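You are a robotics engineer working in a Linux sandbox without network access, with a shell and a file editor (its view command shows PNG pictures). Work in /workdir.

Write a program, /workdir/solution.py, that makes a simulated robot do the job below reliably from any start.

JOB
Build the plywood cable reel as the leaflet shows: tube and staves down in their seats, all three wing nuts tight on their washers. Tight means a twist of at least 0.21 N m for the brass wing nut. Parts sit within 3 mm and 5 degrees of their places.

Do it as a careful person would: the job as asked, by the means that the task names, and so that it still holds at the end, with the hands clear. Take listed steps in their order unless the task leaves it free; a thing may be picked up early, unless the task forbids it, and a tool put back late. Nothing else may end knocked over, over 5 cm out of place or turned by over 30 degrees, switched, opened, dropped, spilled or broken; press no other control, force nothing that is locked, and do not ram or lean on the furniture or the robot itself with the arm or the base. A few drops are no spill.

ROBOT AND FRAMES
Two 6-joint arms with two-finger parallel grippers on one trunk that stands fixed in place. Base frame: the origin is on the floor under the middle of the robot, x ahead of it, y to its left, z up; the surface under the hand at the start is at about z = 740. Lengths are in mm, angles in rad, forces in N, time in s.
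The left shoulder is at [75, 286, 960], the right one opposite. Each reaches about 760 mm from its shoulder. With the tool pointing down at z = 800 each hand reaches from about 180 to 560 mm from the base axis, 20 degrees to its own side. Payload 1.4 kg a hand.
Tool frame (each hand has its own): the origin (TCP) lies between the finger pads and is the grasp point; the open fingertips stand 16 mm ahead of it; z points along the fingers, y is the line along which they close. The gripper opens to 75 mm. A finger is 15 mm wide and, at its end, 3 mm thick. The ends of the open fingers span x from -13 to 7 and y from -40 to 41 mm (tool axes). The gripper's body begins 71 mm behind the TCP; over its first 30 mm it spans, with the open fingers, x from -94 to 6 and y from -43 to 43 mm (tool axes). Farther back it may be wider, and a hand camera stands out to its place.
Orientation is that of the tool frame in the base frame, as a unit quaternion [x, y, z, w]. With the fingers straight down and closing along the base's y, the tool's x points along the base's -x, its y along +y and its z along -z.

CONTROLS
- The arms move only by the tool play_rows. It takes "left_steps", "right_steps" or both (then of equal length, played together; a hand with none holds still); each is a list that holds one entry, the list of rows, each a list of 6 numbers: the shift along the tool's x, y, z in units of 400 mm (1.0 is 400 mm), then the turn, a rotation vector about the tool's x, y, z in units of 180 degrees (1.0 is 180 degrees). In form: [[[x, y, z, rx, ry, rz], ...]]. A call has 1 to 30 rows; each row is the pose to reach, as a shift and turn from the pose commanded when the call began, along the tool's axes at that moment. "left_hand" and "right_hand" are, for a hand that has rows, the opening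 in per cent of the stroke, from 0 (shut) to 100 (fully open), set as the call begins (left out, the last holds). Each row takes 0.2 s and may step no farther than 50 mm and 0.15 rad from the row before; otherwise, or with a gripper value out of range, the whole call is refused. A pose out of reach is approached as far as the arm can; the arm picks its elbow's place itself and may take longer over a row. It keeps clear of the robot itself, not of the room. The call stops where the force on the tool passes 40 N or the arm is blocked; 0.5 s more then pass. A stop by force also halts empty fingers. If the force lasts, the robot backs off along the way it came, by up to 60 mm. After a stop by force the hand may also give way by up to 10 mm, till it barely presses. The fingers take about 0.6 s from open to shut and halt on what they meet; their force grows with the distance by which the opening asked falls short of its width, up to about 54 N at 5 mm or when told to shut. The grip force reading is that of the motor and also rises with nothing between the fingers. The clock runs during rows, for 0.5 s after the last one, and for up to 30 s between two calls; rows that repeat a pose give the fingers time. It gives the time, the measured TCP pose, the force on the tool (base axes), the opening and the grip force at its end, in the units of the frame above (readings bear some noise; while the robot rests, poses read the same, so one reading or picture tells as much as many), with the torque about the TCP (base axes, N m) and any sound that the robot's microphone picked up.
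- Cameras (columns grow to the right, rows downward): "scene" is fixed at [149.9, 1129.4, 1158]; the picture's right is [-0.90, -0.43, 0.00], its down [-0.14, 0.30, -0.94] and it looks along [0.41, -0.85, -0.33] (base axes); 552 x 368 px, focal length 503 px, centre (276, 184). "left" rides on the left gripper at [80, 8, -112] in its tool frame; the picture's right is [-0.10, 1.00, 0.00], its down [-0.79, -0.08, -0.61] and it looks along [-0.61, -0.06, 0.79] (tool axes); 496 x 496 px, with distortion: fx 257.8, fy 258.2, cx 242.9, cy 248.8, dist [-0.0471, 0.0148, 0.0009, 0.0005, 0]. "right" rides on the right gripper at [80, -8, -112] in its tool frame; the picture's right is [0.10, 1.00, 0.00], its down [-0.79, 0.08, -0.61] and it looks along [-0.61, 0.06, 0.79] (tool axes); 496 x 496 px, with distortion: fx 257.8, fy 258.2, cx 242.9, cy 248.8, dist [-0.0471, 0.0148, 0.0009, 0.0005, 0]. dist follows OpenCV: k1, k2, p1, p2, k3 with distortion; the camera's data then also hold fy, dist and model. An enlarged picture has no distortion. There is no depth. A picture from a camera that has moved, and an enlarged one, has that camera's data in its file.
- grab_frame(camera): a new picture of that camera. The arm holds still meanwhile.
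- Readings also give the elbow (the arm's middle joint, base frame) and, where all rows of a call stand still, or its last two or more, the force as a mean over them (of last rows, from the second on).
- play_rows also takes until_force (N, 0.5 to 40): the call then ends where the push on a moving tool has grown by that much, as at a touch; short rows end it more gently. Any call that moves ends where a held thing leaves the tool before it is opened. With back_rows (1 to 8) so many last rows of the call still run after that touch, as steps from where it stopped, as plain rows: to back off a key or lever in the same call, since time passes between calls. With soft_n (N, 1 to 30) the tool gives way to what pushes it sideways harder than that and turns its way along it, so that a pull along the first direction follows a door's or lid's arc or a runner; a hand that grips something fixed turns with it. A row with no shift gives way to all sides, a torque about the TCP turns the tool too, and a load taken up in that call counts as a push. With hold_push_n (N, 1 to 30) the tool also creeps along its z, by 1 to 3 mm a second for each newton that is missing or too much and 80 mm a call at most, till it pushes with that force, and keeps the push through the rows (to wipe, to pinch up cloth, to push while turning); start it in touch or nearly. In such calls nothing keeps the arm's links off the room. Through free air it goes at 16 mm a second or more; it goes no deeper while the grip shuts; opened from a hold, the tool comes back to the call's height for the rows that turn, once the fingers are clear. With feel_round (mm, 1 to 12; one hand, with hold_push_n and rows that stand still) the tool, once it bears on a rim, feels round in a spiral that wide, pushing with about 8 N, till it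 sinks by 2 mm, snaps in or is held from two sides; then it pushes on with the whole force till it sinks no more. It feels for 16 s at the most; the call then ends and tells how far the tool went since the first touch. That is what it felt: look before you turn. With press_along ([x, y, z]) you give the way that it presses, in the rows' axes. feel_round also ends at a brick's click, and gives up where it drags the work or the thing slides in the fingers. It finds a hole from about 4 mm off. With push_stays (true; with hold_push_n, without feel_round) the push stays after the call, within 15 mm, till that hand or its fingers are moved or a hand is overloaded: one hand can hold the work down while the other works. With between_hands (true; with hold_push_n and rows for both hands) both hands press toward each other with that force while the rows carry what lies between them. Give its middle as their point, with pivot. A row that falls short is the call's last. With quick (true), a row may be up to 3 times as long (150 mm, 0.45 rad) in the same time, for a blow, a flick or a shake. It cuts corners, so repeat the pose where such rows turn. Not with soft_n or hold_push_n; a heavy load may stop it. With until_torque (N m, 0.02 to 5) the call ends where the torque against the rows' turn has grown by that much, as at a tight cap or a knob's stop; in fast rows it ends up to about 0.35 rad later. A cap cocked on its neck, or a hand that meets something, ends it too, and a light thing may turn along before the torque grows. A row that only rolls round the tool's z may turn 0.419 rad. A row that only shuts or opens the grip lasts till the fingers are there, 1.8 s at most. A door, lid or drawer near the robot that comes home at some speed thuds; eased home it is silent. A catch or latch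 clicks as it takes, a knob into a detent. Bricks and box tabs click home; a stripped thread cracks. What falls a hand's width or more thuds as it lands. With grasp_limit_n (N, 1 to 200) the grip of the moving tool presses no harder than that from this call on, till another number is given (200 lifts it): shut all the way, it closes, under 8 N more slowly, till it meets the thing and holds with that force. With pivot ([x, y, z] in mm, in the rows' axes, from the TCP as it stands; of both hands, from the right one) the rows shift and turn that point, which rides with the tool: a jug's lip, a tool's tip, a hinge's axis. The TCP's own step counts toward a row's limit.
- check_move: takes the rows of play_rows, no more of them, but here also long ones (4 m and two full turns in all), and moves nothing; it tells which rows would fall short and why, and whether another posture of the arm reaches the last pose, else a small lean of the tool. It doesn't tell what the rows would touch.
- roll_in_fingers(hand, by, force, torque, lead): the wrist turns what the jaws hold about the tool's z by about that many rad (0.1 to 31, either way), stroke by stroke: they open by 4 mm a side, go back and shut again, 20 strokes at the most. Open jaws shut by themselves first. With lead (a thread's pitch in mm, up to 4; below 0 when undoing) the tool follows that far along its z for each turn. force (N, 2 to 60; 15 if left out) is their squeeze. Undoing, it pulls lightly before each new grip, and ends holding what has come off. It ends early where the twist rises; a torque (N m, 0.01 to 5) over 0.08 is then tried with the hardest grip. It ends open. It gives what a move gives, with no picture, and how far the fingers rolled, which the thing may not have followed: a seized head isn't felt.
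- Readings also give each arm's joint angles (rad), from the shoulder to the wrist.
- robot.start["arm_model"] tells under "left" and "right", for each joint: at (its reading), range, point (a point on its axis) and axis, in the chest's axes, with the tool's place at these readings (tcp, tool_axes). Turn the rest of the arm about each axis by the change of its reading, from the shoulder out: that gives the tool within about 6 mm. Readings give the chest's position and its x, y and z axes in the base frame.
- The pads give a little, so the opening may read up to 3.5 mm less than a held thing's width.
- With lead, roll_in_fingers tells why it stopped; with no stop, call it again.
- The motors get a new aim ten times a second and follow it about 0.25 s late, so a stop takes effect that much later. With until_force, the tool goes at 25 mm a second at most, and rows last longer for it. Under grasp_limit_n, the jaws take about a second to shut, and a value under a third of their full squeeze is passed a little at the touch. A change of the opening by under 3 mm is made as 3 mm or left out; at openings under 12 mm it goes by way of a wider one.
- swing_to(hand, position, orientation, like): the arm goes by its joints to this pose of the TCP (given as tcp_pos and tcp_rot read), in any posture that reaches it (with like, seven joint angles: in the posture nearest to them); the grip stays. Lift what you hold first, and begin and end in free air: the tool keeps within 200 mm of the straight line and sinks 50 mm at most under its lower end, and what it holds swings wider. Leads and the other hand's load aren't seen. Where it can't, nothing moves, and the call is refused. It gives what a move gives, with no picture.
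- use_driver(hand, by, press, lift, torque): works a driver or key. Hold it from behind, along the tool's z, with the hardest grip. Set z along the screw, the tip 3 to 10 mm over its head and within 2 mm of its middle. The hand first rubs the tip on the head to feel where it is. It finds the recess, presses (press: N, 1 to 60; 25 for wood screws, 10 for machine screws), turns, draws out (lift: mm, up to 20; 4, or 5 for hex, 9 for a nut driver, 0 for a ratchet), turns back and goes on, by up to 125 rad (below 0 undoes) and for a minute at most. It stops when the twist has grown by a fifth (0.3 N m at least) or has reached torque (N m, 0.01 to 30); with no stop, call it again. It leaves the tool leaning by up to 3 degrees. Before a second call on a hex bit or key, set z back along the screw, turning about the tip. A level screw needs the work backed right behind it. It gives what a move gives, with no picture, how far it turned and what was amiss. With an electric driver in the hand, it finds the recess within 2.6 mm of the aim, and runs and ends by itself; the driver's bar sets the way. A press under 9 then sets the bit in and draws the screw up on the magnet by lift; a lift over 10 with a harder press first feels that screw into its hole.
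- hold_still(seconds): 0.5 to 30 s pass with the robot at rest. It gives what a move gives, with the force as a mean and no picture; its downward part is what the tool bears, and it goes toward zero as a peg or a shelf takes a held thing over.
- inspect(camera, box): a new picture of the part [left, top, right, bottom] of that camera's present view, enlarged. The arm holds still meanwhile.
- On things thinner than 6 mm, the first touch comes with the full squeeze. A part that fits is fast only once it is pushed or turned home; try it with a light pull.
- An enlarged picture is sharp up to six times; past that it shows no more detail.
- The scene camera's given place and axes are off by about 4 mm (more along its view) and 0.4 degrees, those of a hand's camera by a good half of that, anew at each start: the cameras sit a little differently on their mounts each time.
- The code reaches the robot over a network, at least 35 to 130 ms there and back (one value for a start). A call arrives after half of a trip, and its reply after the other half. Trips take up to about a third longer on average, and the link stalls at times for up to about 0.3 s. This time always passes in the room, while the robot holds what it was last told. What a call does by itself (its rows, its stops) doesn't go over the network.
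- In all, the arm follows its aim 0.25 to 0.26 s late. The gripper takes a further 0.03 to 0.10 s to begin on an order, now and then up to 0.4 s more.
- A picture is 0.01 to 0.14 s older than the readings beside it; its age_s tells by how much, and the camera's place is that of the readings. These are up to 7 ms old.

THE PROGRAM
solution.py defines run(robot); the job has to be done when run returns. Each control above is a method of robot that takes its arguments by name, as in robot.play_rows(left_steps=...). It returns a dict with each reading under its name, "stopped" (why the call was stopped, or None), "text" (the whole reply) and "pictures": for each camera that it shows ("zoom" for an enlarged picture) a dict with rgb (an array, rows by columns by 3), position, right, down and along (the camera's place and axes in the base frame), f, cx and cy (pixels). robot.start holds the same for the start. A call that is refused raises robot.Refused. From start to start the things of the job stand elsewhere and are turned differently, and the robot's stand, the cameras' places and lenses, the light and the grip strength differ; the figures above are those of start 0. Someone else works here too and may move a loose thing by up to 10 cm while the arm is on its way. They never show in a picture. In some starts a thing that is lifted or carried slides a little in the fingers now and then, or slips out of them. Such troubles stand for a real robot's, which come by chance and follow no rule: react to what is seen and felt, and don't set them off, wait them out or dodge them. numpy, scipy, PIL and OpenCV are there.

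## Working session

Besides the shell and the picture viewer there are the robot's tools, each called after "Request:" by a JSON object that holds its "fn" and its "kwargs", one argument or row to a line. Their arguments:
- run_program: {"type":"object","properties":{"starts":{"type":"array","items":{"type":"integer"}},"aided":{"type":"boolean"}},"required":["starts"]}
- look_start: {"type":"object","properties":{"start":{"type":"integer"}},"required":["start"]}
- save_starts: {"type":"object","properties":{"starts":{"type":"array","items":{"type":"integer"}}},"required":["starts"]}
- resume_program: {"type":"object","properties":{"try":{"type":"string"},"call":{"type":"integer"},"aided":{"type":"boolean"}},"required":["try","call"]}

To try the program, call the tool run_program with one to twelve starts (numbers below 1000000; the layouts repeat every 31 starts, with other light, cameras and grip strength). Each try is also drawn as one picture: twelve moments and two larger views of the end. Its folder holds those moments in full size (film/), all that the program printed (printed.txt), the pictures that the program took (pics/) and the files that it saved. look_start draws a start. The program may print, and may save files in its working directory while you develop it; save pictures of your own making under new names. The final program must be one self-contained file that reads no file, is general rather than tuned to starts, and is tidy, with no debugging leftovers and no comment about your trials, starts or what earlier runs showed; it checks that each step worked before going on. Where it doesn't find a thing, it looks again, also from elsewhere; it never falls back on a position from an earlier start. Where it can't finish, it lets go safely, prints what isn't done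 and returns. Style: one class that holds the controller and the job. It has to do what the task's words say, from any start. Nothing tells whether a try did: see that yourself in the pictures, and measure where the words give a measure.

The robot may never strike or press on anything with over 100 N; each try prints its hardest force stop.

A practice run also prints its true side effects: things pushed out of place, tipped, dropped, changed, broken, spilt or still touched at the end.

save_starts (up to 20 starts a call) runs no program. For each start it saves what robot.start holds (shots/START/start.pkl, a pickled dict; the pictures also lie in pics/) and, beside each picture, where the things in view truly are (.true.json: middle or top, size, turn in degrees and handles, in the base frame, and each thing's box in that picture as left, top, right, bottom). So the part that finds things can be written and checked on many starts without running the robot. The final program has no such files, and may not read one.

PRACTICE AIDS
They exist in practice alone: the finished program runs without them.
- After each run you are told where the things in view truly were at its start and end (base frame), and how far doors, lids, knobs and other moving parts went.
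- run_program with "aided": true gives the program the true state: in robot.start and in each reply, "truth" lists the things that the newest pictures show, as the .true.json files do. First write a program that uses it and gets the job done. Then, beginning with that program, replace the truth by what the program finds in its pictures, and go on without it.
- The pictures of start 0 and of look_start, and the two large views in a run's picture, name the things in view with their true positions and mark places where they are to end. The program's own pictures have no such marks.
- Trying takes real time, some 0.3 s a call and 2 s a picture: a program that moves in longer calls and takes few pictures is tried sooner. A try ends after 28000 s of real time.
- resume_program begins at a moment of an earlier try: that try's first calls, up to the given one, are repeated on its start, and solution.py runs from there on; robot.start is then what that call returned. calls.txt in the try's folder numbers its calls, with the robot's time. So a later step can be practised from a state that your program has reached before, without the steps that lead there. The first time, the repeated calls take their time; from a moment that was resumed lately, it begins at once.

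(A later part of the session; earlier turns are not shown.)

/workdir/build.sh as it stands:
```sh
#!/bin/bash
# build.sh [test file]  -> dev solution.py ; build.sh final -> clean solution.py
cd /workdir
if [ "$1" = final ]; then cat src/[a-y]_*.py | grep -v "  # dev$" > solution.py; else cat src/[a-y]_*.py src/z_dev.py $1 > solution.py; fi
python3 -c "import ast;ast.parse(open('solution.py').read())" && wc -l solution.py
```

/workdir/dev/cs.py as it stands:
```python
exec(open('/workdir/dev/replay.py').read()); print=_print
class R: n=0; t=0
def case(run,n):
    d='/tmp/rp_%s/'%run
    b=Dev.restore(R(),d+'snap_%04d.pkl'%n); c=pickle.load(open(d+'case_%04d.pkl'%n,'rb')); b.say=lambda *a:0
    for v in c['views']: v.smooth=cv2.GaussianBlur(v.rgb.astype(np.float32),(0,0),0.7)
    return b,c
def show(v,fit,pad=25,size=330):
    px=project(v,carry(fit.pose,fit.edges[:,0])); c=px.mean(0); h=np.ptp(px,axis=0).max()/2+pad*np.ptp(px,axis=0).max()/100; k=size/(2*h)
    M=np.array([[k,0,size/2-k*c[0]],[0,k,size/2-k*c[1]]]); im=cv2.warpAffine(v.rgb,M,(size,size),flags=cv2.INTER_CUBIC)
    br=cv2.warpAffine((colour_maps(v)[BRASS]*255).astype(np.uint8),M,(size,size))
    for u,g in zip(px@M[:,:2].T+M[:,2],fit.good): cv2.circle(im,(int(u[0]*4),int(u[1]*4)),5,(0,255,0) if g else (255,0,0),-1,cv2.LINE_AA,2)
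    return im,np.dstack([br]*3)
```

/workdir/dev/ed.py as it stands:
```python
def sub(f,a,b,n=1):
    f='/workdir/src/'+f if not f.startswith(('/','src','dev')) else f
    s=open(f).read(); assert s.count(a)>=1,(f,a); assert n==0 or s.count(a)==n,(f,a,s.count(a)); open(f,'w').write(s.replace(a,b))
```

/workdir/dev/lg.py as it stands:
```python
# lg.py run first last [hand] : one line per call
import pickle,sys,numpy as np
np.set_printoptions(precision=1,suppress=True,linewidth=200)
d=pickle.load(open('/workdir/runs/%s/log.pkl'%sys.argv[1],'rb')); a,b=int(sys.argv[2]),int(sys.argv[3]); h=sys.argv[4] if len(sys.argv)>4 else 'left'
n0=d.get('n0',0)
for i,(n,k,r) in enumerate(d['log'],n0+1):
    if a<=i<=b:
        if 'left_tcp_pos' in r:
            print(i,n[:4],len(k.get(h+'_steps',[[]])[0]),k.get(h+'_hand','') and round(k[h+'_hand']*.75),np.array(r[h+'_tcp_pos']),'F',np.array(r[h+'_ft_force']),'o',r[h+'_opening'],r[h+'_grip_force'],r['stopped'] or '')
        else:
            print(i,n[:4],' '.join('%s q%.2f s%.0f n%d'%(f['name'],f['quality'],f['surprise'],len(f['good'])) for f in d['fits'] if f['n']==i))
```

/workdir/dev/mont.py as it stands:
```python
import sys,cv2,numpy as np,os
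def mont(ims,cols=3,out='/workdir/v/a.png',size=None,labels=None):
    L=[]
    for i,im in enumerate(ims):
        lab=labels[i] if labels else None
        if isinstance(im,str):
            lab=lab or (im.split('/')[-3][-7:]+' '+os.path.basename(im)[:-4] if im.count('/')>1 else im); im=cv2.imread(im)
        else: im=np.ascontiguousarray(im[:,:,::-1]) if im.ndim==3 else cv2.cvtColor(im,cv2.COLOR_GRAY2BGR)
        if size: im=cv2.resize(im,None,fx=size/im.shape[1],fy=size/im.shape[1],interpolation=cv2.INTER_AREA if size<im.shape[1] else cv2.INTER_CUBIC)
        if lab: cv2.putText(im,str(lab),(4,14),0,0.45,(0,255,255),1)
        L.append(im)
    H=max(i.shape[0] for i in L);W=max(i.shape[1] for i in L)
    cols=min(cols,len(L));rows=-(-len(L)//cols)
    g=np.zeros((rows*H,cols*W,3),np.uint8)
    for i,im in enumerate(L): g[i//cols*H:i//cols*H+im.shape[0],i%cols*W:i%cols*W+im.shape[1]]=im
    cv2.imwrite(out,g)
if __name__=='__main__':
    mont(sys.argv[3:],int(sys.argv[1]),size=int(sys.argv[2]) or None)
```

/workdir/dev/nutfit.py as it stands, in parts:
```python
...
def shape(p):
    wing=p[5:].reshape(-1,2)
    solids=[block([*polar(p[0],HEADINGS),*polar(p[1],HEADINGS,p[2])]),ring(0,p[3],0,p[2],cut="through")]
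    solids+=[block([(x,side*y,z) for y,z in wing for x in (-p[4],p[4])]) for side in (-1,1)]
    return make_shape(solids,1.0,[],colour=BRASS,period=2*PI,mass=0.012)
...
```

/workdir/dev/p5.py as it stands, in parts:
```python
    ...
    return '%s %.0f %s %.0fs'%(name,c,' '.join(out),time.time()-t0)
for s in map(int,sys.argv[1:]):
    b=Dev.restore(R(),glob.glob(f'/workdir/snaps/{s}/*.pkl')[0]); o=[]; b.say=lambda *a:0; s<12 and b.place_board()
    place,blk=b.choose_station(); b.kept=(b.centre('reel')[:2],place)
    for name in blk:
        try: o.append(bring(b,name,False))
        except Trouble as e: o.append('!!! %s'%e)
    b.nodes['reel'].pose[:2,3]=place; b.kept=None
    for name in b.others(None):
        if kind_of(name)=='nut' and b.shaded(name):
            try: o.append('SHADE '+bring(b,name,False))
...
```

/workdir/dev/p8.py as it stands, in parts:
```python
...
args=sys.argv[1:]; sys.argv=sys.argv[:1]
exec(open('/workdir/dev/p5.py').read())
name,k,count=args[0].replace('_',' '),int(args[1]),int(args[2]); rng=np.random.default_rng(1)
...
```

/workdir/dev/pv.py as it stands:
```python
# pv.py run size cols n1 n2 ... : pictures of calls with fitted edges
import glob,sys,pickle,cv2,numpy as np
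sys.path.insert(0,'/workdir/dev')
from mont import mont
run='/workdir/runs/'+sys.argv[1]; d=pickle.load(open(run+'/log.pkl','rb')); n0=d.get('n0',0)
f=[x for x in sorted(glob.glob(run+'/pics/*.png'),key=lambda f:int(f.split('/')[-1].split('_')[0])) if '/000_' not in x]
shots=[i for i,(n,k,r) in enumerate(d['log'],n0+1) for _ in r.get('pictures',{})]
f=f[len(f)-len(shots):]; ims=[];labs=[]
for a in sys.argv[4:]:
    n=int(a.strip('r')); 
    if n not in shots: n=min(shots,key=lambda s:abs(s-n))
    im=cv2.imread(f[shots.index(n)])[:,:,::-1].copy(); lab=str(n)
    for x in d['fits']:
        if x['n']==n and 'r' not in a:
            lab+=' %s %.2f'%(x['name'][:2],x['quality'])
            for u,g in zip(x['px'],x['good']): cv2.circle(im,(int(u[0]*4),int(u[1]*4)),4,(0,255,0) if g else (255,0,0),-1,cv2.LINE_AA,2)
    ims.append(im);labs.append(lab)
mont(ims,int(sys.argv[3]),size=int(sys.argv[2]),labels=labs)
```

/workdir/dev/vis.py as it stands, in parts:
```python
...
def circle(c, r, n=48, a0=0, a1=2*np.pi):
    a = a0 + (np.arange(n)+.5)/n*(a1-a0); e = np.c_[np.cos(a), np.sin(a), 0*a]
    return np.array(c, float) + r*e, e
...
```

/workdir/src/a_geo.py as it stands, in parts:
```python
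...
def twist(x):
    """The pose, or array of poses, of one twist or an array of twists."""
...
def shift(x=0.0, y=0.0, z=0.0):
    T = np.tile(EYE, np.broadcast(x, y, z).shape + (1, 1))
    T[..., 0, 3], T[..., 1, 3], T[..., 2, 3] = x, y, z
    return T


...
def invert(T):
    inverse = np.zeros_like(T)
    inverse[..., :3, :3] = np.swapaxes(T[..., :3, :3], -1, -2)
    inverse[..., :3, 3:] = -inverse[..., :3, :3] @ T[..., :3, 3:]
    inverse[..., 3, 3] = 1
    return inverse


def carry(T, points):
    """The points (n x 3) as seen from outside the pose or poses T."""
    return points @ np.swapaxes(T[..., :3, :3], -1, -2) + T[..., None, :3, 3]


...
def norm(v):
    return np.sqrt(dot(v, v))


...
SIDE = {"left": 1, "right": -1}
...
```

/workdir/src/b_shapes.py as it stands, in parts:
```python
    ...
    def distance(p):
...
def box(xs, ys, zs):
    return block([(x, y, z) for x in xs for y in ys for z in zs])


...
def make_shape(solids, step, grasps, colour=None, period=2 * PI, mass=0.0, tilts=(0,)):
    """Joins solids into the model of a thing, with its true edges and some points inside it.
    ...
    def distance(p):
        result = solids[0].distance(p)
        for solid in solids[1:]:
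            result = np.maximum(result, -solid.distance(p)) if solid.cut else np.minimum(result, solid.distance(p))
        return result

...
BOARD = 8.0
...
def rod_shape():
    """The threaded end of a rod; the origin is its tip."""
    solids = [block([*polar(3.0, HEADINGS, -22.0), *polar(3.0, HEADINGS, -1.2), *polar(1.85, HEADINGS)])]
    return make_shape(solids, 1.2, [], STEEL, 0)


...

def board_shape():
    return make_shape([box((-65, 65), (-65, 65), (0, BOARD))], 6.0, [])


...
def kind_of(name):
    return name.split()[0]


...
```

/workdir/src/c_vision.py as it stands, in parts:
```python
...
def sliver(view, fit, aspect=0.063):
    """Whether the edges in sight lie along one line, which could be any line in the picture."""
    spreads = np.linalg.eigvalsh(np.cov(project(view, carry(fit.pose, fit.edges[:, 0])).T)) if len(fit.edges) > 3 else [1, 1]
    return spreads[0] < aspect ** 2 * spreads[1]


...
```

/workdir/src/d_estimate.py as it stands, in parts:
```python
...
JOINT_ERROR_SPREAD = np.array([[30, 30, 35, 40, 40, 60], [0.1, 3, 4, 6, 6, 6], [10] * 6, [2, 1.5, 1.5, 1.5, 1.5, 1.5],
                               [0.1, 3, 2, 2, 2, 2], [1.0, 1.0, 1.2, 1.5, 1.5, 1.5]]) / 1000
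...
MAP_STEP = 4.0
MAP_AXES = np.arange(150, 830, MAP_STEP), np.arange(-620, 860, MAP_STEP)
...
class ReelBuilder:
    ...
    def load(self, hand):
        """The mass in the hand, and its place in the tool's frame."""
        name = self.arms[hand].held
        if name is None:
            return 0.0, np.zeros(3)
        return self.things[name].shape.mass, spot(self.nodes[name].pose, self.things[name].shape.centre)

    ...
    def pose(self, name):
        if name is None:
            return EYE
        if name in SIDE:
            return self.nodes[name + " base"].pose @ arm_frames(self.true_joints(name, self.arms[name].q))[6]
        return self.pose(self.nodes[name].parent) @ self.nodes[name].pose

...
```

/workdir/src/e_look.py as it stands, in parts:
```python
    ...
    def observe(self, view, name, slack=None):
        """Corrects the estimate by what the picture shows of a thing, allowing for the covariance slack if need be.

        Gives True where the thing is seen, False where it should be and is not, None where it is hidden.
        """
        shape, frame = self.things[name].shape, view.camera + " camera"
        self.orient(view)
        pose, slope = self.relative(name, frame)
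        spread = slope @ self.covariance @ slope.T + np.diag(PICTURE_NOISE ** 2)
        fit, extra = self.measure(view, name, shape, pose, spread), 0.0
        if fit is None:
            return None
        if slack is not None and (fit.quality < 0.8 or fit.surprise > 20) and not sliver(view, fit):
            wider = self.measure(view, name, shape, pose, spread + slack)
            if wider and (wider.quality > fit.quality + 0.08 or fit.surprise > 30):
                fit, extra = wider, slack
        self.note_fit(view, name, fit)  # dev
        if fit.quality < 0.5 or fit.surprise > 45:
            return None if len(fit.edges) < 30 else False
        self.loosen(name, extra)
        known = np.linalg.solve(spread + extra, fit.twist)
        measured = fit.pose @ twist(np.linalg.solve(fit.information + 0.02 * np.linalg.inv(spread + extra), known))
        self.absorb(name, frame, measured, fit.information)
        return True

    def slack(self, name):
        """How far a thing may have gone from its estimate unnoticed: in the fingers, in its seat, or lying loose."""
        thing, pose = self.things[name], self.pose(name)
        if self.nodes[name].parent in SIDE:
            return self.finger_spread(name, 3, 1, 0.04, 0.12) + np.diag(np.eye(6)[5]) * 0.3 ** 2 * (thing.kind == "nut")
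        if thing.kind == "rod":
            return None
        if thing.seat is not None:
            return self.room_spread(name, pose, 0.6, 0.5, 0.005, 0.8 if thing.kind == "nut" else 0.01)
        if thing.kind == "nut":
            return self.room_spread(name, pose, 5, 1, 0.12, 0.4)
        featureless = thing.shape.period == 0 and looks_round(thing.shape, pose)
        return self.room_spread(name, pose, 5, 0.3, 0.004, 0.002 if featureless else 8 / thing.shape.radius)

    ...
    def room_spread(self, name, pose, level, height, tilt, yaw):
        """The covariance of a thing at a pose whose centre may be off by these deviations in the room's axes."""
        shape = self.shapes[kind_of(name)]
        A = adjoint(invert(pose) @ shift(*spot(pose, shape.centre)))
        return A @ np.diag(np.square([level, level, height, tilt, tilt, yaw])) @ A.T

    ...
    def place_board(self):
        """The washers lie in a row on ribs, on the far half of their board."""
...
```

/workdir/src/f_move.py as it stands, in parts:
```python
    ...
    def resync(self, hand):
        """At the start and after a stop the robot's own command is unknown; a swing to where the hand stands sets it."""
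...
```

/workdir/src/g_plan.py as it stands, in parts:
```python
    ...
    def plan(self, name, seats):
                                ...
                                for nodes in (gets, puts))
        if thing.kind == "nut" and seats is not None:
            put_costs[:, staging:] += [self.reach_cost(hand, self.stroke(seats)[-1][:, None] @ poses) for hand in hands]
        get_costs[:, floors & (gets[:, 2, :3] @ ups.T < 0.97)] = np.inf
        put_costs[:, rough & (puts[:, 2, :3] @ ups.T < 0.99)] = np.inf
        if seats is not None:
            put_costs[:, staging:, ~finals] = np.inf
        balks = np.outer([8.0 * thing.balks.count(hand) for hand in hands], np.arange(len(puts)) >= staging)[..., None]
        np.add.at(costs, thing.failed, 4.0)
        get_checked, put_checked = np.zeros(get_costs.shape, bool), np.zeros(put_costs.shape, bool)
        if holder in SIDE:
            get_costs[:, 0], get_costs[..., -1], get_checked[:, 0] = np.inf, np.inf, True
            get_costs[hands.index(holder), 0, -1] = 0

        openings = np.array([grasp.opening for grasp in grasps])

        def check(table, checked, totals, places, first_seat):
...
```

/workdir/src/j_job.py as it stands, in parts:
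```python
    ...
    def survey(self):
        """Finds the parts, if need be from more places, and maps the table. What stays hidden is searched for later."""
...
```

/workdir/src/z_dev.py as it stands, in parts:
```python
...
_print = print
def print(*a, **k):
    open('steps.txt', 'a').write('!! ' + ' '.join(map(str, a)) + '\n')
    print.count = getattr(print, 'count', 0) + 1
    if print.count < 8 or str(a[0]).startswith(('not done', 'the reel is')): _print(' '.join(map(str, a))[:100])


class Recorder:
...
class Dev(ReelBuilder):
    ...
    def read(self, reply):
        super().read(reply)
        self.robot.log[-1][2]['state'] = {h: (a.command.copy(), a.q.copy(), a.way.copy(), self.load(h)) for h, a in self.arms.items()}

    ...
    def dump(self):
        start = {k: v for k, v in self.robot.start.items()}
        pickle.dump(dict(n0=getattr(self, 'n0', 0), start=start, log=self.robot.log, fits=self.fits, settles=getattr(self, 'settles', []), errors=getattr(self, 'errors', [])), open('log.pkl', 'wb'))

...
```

```bash
cd /workdir; cat > /tmp/e5.py <<'EOF'
exec(open('/workdir/dev/ed.py').read())
sub('g_plan.py','np.add.at(costs, thing.failed, 4.0)','np.add.at(costs, thing.failed, 10.0)')
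sub('b_shapes.py','''def board_shape():
    return make_shape([box((-65, 65), (-65, 65), (0, BOARD))], 6.0, [])''','''def board_shape():
    """The hardware board, with a margin."""
    return make_shape([box((-67.5, 67.5), (-67.5, 67.5), (0, BOARD))], 6.0, [])''')
EOF
python3 /tmp/e5.py; python3 dev/lg.py 038_start93 321 344 left | cut -c1-170; python3 dev/pv.py 038_start93 400 4 330 332 333 341 342 354 386 389
```

```text
321 play 11  [476.7 225.1 941.4] F [ 8.7 -1.3  1.8] o 21.6 53.9 
322 insp washer 2 q0.89 s0 n38
323 insp top q0.94 s4 n85 hub q0.90 s1 n144 washer 1 q0.98 s0 n47 rod 0 q0.63 s0 n73 rod 1 q0.33 s1 n63 rod 2 q0.21 s0 n68 washer 2 q0.68 s0 n37
324 play 6  [478.1 227.7 917.3] F [ 7.5 -0.8  0.8] o 21.6 53.4 
325 insp hub q0.87 s1 n30 rod 2 q0.18 s0 n65 washer 2 q0.95 s0 n37
326 insp top q0.62 s4 n130 hub q0.71 s6 n157 rod 0 q0.36 s0 n61 rod 1 q0.28 s0 n57 rod 2 q0.23 s0 n61 washer 2 q0.67 s1 n21
327 play 2  [478.  227.2 917.4] F [ 3.3 -0.4  0.7] o 21.6 54.3 
328 play 2  [477.4 226.8 917.2] F [ 1.4 -0.4 -0.1] o 21.6 53.9 
329 insp hub q0.91 s1 n32 rod 2 q0.17 s0 n65 washer 2 q0.95 s0 n38
330 insp top q0.76 s3 n131 hub q0.69 s2 n157 rod 0 q0.34 s0 n61 rod 1 q0.16 s0 n57 rod 2 q0.30 s0 n61 washer 2 q0.80 s0 n20
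331 play 6  [476.6 226.7 906.4] F [-3.4  0.1  5.2] o 21.6 54.2 
332 insp hub q0.78 s2 n23 rod 2 q0.10 s0 n29 washer 2 q0.95 s0 n37
333 insp top q0.77 s2 n128 hub q0.72 s1 n147 rod 0 q0.33 s0 n61 rod 1 q0.18 s0 n57 rod 2 q0.04 s0 n27 washer 2 q0.81 s0 n21
334 play 3  [477.7 227.1 913.7] F [ 4.5 -0.1 -1.5] o 21.6 53.9 
335 insp hub q0.81 s2 n31 rod 2 q0.27 s1 n41 washer 2 q1.00 s0 n36
336 insp top q0.83 s2 n127 hub q0.79 s2 n154 rod 0 q0.30 s0 n61 rod 1 q0.19 s0 n57 rod 2 q0.30 s0 n61 washer 2 q0.81 s4 n21
337 play 2  [476.7 227.1 913.3] F [ 1.8 -0.3 -0.1] o 21.6 53.6 
338 insp hub q0.89 s1 n28 rod 2 q0.26 s0 n31 washer 2 q1.00 s0 n38
339 insp top q0.84 s2 n127 hub q0.76 s0 n152 rod 0 q0.26 s0 n61 rod 1 q0.21 s0 n57 rod 2 q0.30 s0 n61 washer 2 q0.90 s1 n21
340 play 5  [476.1 226.5 906.5] F [-3.8  0.4  4.4] o 21.6 53.8 
341 insp hub q0.88 s1 n24 rod 2 q0.22 s0 n27 washer 2 q0.95 s0 n37
342 insp top q0.82 s1 n128 hub q0.76 s0 n146 rod 0 q0.28 s0 n61 rod 1 q0.19 s0 n57 rod 2 q0.04 s0 n27 washer 2 q0.95 s0 n21
343 play 3  [477.5 226.  915.6] F [ 6.8 -0.7  0.1] o 21.6 53.6 
344 insp hub q0.83 s1 n29 rod 2 q0.17 s0 n59 washer 2 q0.97 s0 n38
```

View /workdir/v/a.png

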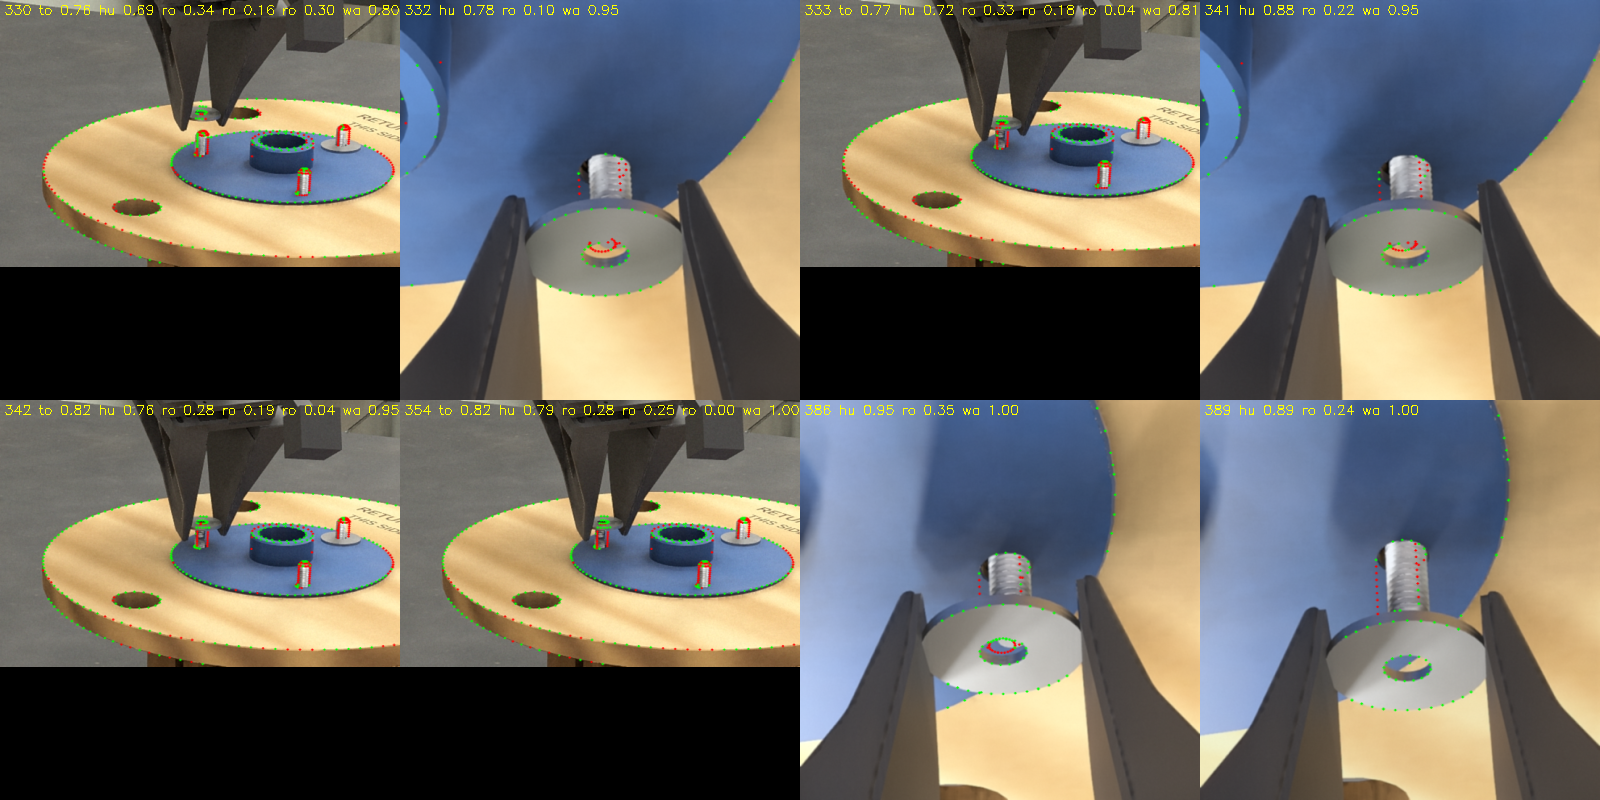

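```bash
cd /tmp; cat > /tmp/r1.py <<'EOF'
exec(open('/workdir/dev/replay.py').read()); print=_print
import sys
ims=[];L=[]
sh=rod_shape()
for r in sorted(glob.glob('/workdir/runs/03[78]_start*')):
    d=pickle.load(open(r+'/log.pkl','rb')); o=[]; last=-100
    W={f['n'] for f in d['fits'] if f['name'].startswith(('washer','nut')) and f['load']['left'][0]>0}
    for f in d['fits']:
        if f['name'].startswith('rod') and f['camera']=='left' and f['n'] in W and norm(f['pose'][:3,3])<175:
            if f['n']-last>12: o.append('|')
            last=f['n']; o.append('%.0f'%(f['quality']*100))
    print(r[-7:],' '.join(o))
EOF
python3 /tmp/r1.py
```

```text
start62 | 72 84 87 84 | 72 86 87 | 78 80 71 94 100 | 65 81 86 73 86 65 | 77 88 83 | 66 52 48
start64 | 75 80 80 | 68 79 91 89 | 81 97 72 | 68 80 77 83 | 96 75 68 | 71 62 80 86
start66 | 82 69 83 | 81 71 81 81 90 | 78 80 83 48 | 65 91 83 | 71 71 76 | 65 62 83 88 71
start68 | 66 84 83 81 82 | 68 71 95 76 | 75 81 68 81 | 89 72 74 | 50 44 56 64 | 63 96 84
start63 | 82 91 80 | 60 79 78 97 | 79 100 96 | 78 81 | 81 82 70 77 | 81
start65 | 78 66 65 | 73 48 86 68 | 65 78 36 33 83 61 78 | 83 65 81 82 | 41 60 81 78 | 65 48 94 80 74
start69 
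start70 | 81 87 85 | 76 87 82 85 | 64 71 78 90 85 51 84 82 80 81 | 65 88 | 84 77 | 83 48 75
start71 | 78 69 71 70 | 62 63 82 87 | 79 78 71 | 69 67 | 65 73 70 68 | 67
start72 | 79 94 73 79 | 75 76 | 100 88 61 83 82 | 53 90 86 72 | 45 77 67 58 | 77 42 89 85
start73 
start93 | 67 76 76 79 | 63 33 21 18 17 10 27 26 22 17 18 22 22 17 47 29 30 65 29 35 32 35 24 | 67 28 81 79 | 56 44 65 | 25 33 | 42 34 44 58
```

```bash
cd /workdir; cat > /tmp/e6.py <<'EOF'
exec(open('/workdir/dev/ed.py').read())
sub('e_look.py','''        if slack is not None and (fit.quality < 0.8 or fit.surprise > 20) and not sliver(view, fit):
''','''        doubtful = fit.quality < (0.5 if kind_of(name) == "rod" else 0.8) or fit.surprise > 20
        if slack is not None and doubtful and not sliver(view, fit):
''')
sub('e_look.py','''        if thing.kind == "rod":
            return None
''','''        if thing.kind == "rod":
            return self.room_spread(name, pose, 0.9, 0.3, 0.005, 0.001)
''')
EOF
python3 /tmp/e6.py; cd /tmp; OMP_NUM_THREADS=1 timeout 300 python3 /workdir/dev/cases3.py 038_start93 312 323 325 329 332 335 338 344 374 376 378 380 382 406 408 410 412 446 448 450 452 454 > /dev/null 2>&1; ls /tmp/rp_038_start93 | grep case | tr '\n' ' '; cat > /tmp/r2.py <<'EOF'
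exec(open('/workdir/dev/cs.py').read())
ims=[];L=[]
for f in sorted(glob.glob('/tmp/rp_038_start93/case_*.pkl')):
    n=int(f[-8:-4]); b,c=case('038_start93',n); v=c['views'][0]
    if v.camera!='left' or not b.arms['left'].held: continue
    for o in ('top','hub'): b.observe(v,o,b.slack(o))
    for k in range(3):
        rod='rod %d'%k; before=b.nodes[rod].pose[:3,3].copy(); b.fits=[]
        s=b.observe(v,rod,b.slack(rod))
        if s is not None:
            print(n,rod,s,'q%.2f'%b.fits[-1]['quality'],b.pose('reel')[:3,:3]@(b.nodes[rod].pose[:3,3]-before))
            F=b.fits[-1]; im=v.rgb.copy()
            for u,g in zip(F['px'],F['good']): cv2.circle(im,(int(u[0]*4),int(u[1]*4)),5,(0,255,0) if g else (255,0,0),-1,cv2.LINE_AA,2)
            c0=np.clip(F['px'].mean(0).astype(int),80,416); ims.append(im[c0[1]-80:c0[1]+80,c0[0]-80:c0[0]+80]); L.append('%d r%d'%(n,k))
mont(ims,6,size=240,labels=L)
EOF
OMP_NUM_THREADS=1 python3 /tmp/r2.py
```

```text
case_0323.pkl case_0325.pkl case_0329.pkl case_0332.pkl case_0335.pkl case_0338.pkl case_0344.pkl case_0376.pkl case_0378.pkl case_0408.pkl case_0410.pkl case_0448.pkl case_0450.pkl case_0454.pkl case_0567.pkl 323 rod 0 True q0.68 [-0.  0.  0.]
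323 rod 1 True q0.87 [ 0.94  0.12 -0.  ]
323 rod 2 True q0.70 [ 0.4   1.04 -0.05]
325 rod 2 True q0.79 [ 0.49  1.41 -0.07]
329 rod 2 True q0.78 [ 0.58  1.44 -0.07]
332 rod 2 False q0.49 [0. 0. 0.]
335 rod 2 True q0.87 [0.93 0.99 0.03]
338 rod 2 True q0.97 [ 0.73  1.46 -0.06]
344 rod 2 True q0.79 [1.08 1.03 0.03]
376 rod 0 True q0.65 [ 0.01 -0.   -0.01]
376 rod 1 True q0.87 [ 1.28  0.24 -0.09]
376 rod 2 True q0.87 [ 0.88  1.14 -0.11]
378 rod 2 True q0.94 [ 1.01  1.38 -0.13]
408 rod 0 True q0.66 [-0.    0.01 -0.  ]
408 rod 1 True q0.72 [0.69 0.88 0.06]
408 rod 2 True q0.74 [0.28 1.13 0.07]
410 rod 0 True q0.81 [-0.    0.01  0.  ]
448 rod 0 True q0.54 [0. 0. 0.]
448 rod 1 False q0.48 [0. 0. 0.]
448 rod 2 False q0.45 [0. 0. 0.]
450 rod 0 True q0.65 [ 0. -0. -0.]
```

View /workdir/v/a.png

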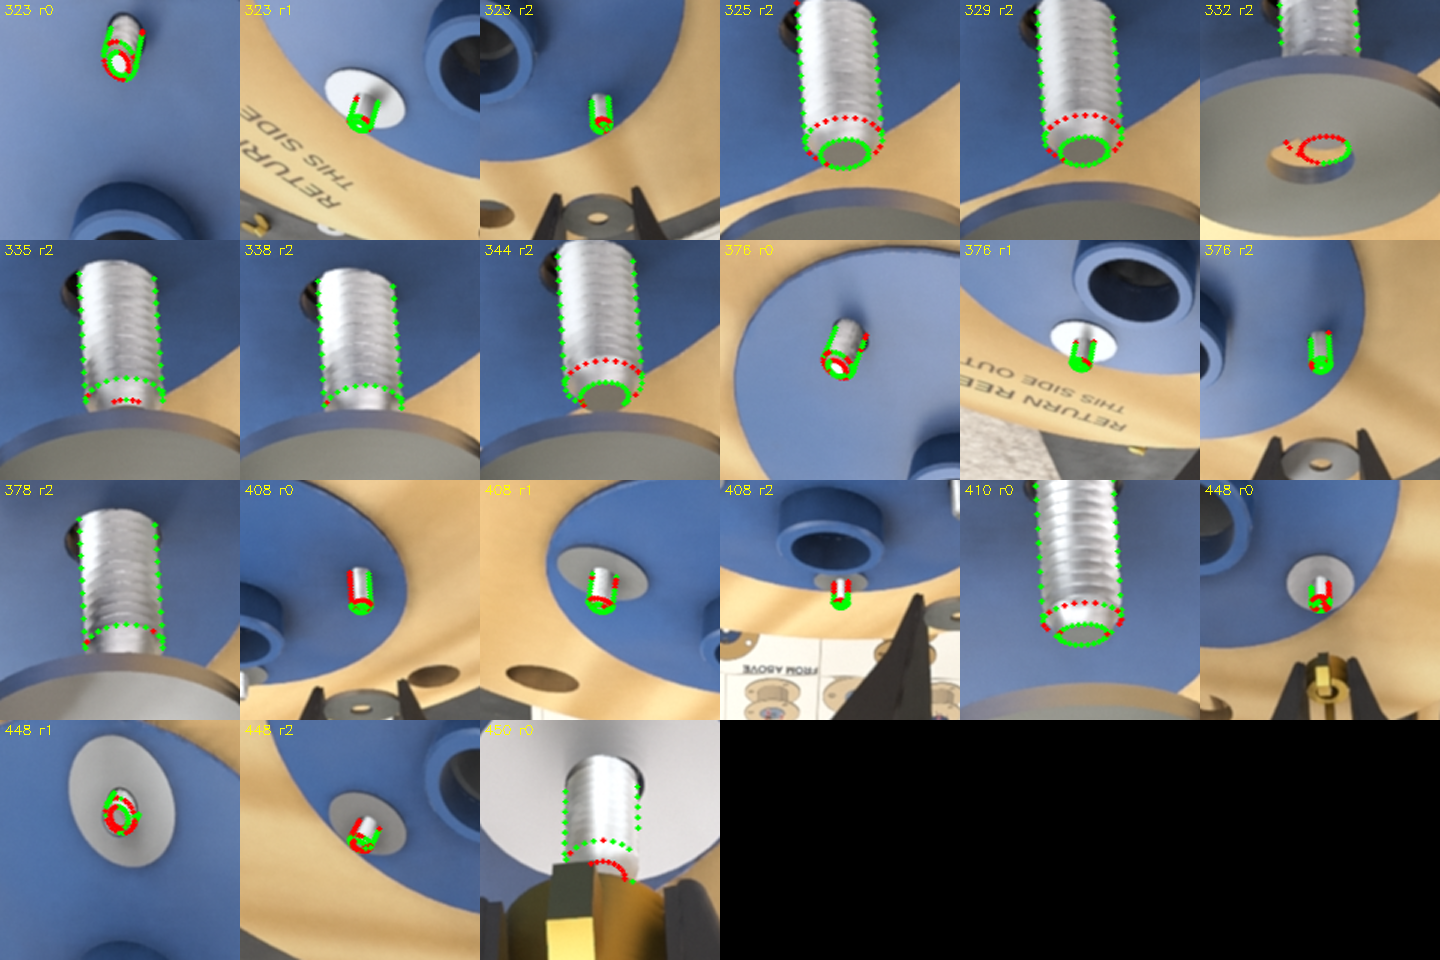

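```bash
cd /workdir; grep -v "twist\|stroke" runs/038_start71/steps.txt | grep -B4 -A10 "STOP" | cut -c1-130; for s in 63 65 70 71 72 93; do grep -B2 "END nut" runs/038_start$s/steps.txt | grep "twist" | awk '{printf "%s ", $6}'; done; echo; ls runs | sed 's/_start.*//' | sort | uniq -c | awk '{printf "%s:%s ",$2,$1}'; echo; ls runs/0{26,27,28,29,30,31,32,33,34,35,36}_start*/snap_002*.pkl 2>/dev/null | cut -d/ -f2 | sort -u | tr '\n' ' '
```

```text
[149 201s] END stave 0 done
[149 201s] plan stave 1 r78/23 l45/11
[158 216s] plan stave 1 r172/23 l45/11
[164 227s] plan stave 1 l45/11
!!    STOP 172 stopped in row 9 (left hand): the held thing left the tool; the commanded pose is now the measured one
!! the move was cut short: stopped in row 9 (left hand): the held thing left the tool; the commanded pose is now the measured one
[173 244s] RECOVER
[177 248s] find stave 1 0.53 [549. -53. 770.] 96
[180 266s] find stave 1 0.85 [549. -44. 755.] 90
[180 266s] plan stave 1 r152/45 r102/29
[180 266s] plan stave 1 r159/54 r153/31 l45/16
[191 285s] plan stave 1 r172/28 l45/15
[197 298s] plan stave 1 l45/15
[206 314s] plan stave 1 l172/10
[217 327s] stave 1 lowered 6.52
0.43 0.43 0.49 0.44 0.44 0.47 0.46 0.44 0.45 0.46 0.43 0.46 0.45 0.45 0.47 0.43 0.48 0.44 
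003:1 004:1 005:6 006:4 007:1 008:1 009:4 010:12 011:2 012:2 013:2 014:2 015:1 016:1 017:1 018:1 019:1 020:1 021:1 022:1 023:1 024:1 025:12 026:4 027:1 028:1 030:4 031:4 032:4 033:2 034:4 035:4 036:4 037:4 038:8 
030_start1 030_start13 030_start20 030_start7 031_start11 031_start12 031_start25 031_start3 032_start43 032_start47 032_start52 032_start56 034_start14 034_start26 034_start27 034_start5 035_start11 035_start24 035_start3 035_start8 036_start11 036_start24 036_start3 036_start8 
```

```bash
cd /workdir; cat > dev/t_survey.py <<'EOF'
def run(robot):
    b = Dev(Recorder(robot))
    try:
        for hand in SIDE: b.resync(hand)
        b.survey()
        _print(' '.join('%s:%.2f' % f for f in b.finds if f[1] < 0.75))
    except Exception:
        traceback.print_exc(limit=-4)
    finally:
        b.dump()
EOF
python3 - <<'EOF'
s=open('/workdir/dev/p5.py').read()
s=s.replace("for s in map(int,sys.argv[1:]):\n","for s in map(int,sys.argv[1:]):\n    seed,s=divmod(s,100)\n")
s=s.replace("s<12 and b.place_board()\n","""s<12 and b.place_board()
    if seed:
        rng=np.random.default_rng(seed*100+s); b.rng=rng
        for h,a in b.arms.items(): a.errors[0]=rng.normal(size=6)*JOINT_ERROR_SPREAD[0]; b.nodes[h+' base'].pose=shift(60,300*SIDE[h],960)@twist(rng.normal(size=6)*[5,5,4,0.01,0.014,0.005])
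        cells=np.stack(np.meshgrid(*MAP_AXES,[800],indexing='ij'),-1)[:,:,0]
        area=(b.off_back<0)&~np.any([b.things[n].shape.distance(carry(invert(b.pose(n)),cells))<50 for n in b.things if kind_of(n)=='stave'],0)
        b.off_back=(ndimage.distance_transform_edt(~area)-ndimage.distance_transform_edt(area))*MAP_STEP
""")
open('/workdir/dev/p5.py','w').write(s)
EOF
./build.sh dev/t_survey.py; (OMP_NUM_THREADS=1 nohup python3 dev/p5.py $(seq 100 123) > /tmp/pa.txt 2>&1 &) ; (OMP_NUM_THREADS=1 nohup python3 dev/p5.py $(seq 200 223) > /tmp/pb.txt 2>&1 &)
```

```text
2701 solution.py
```

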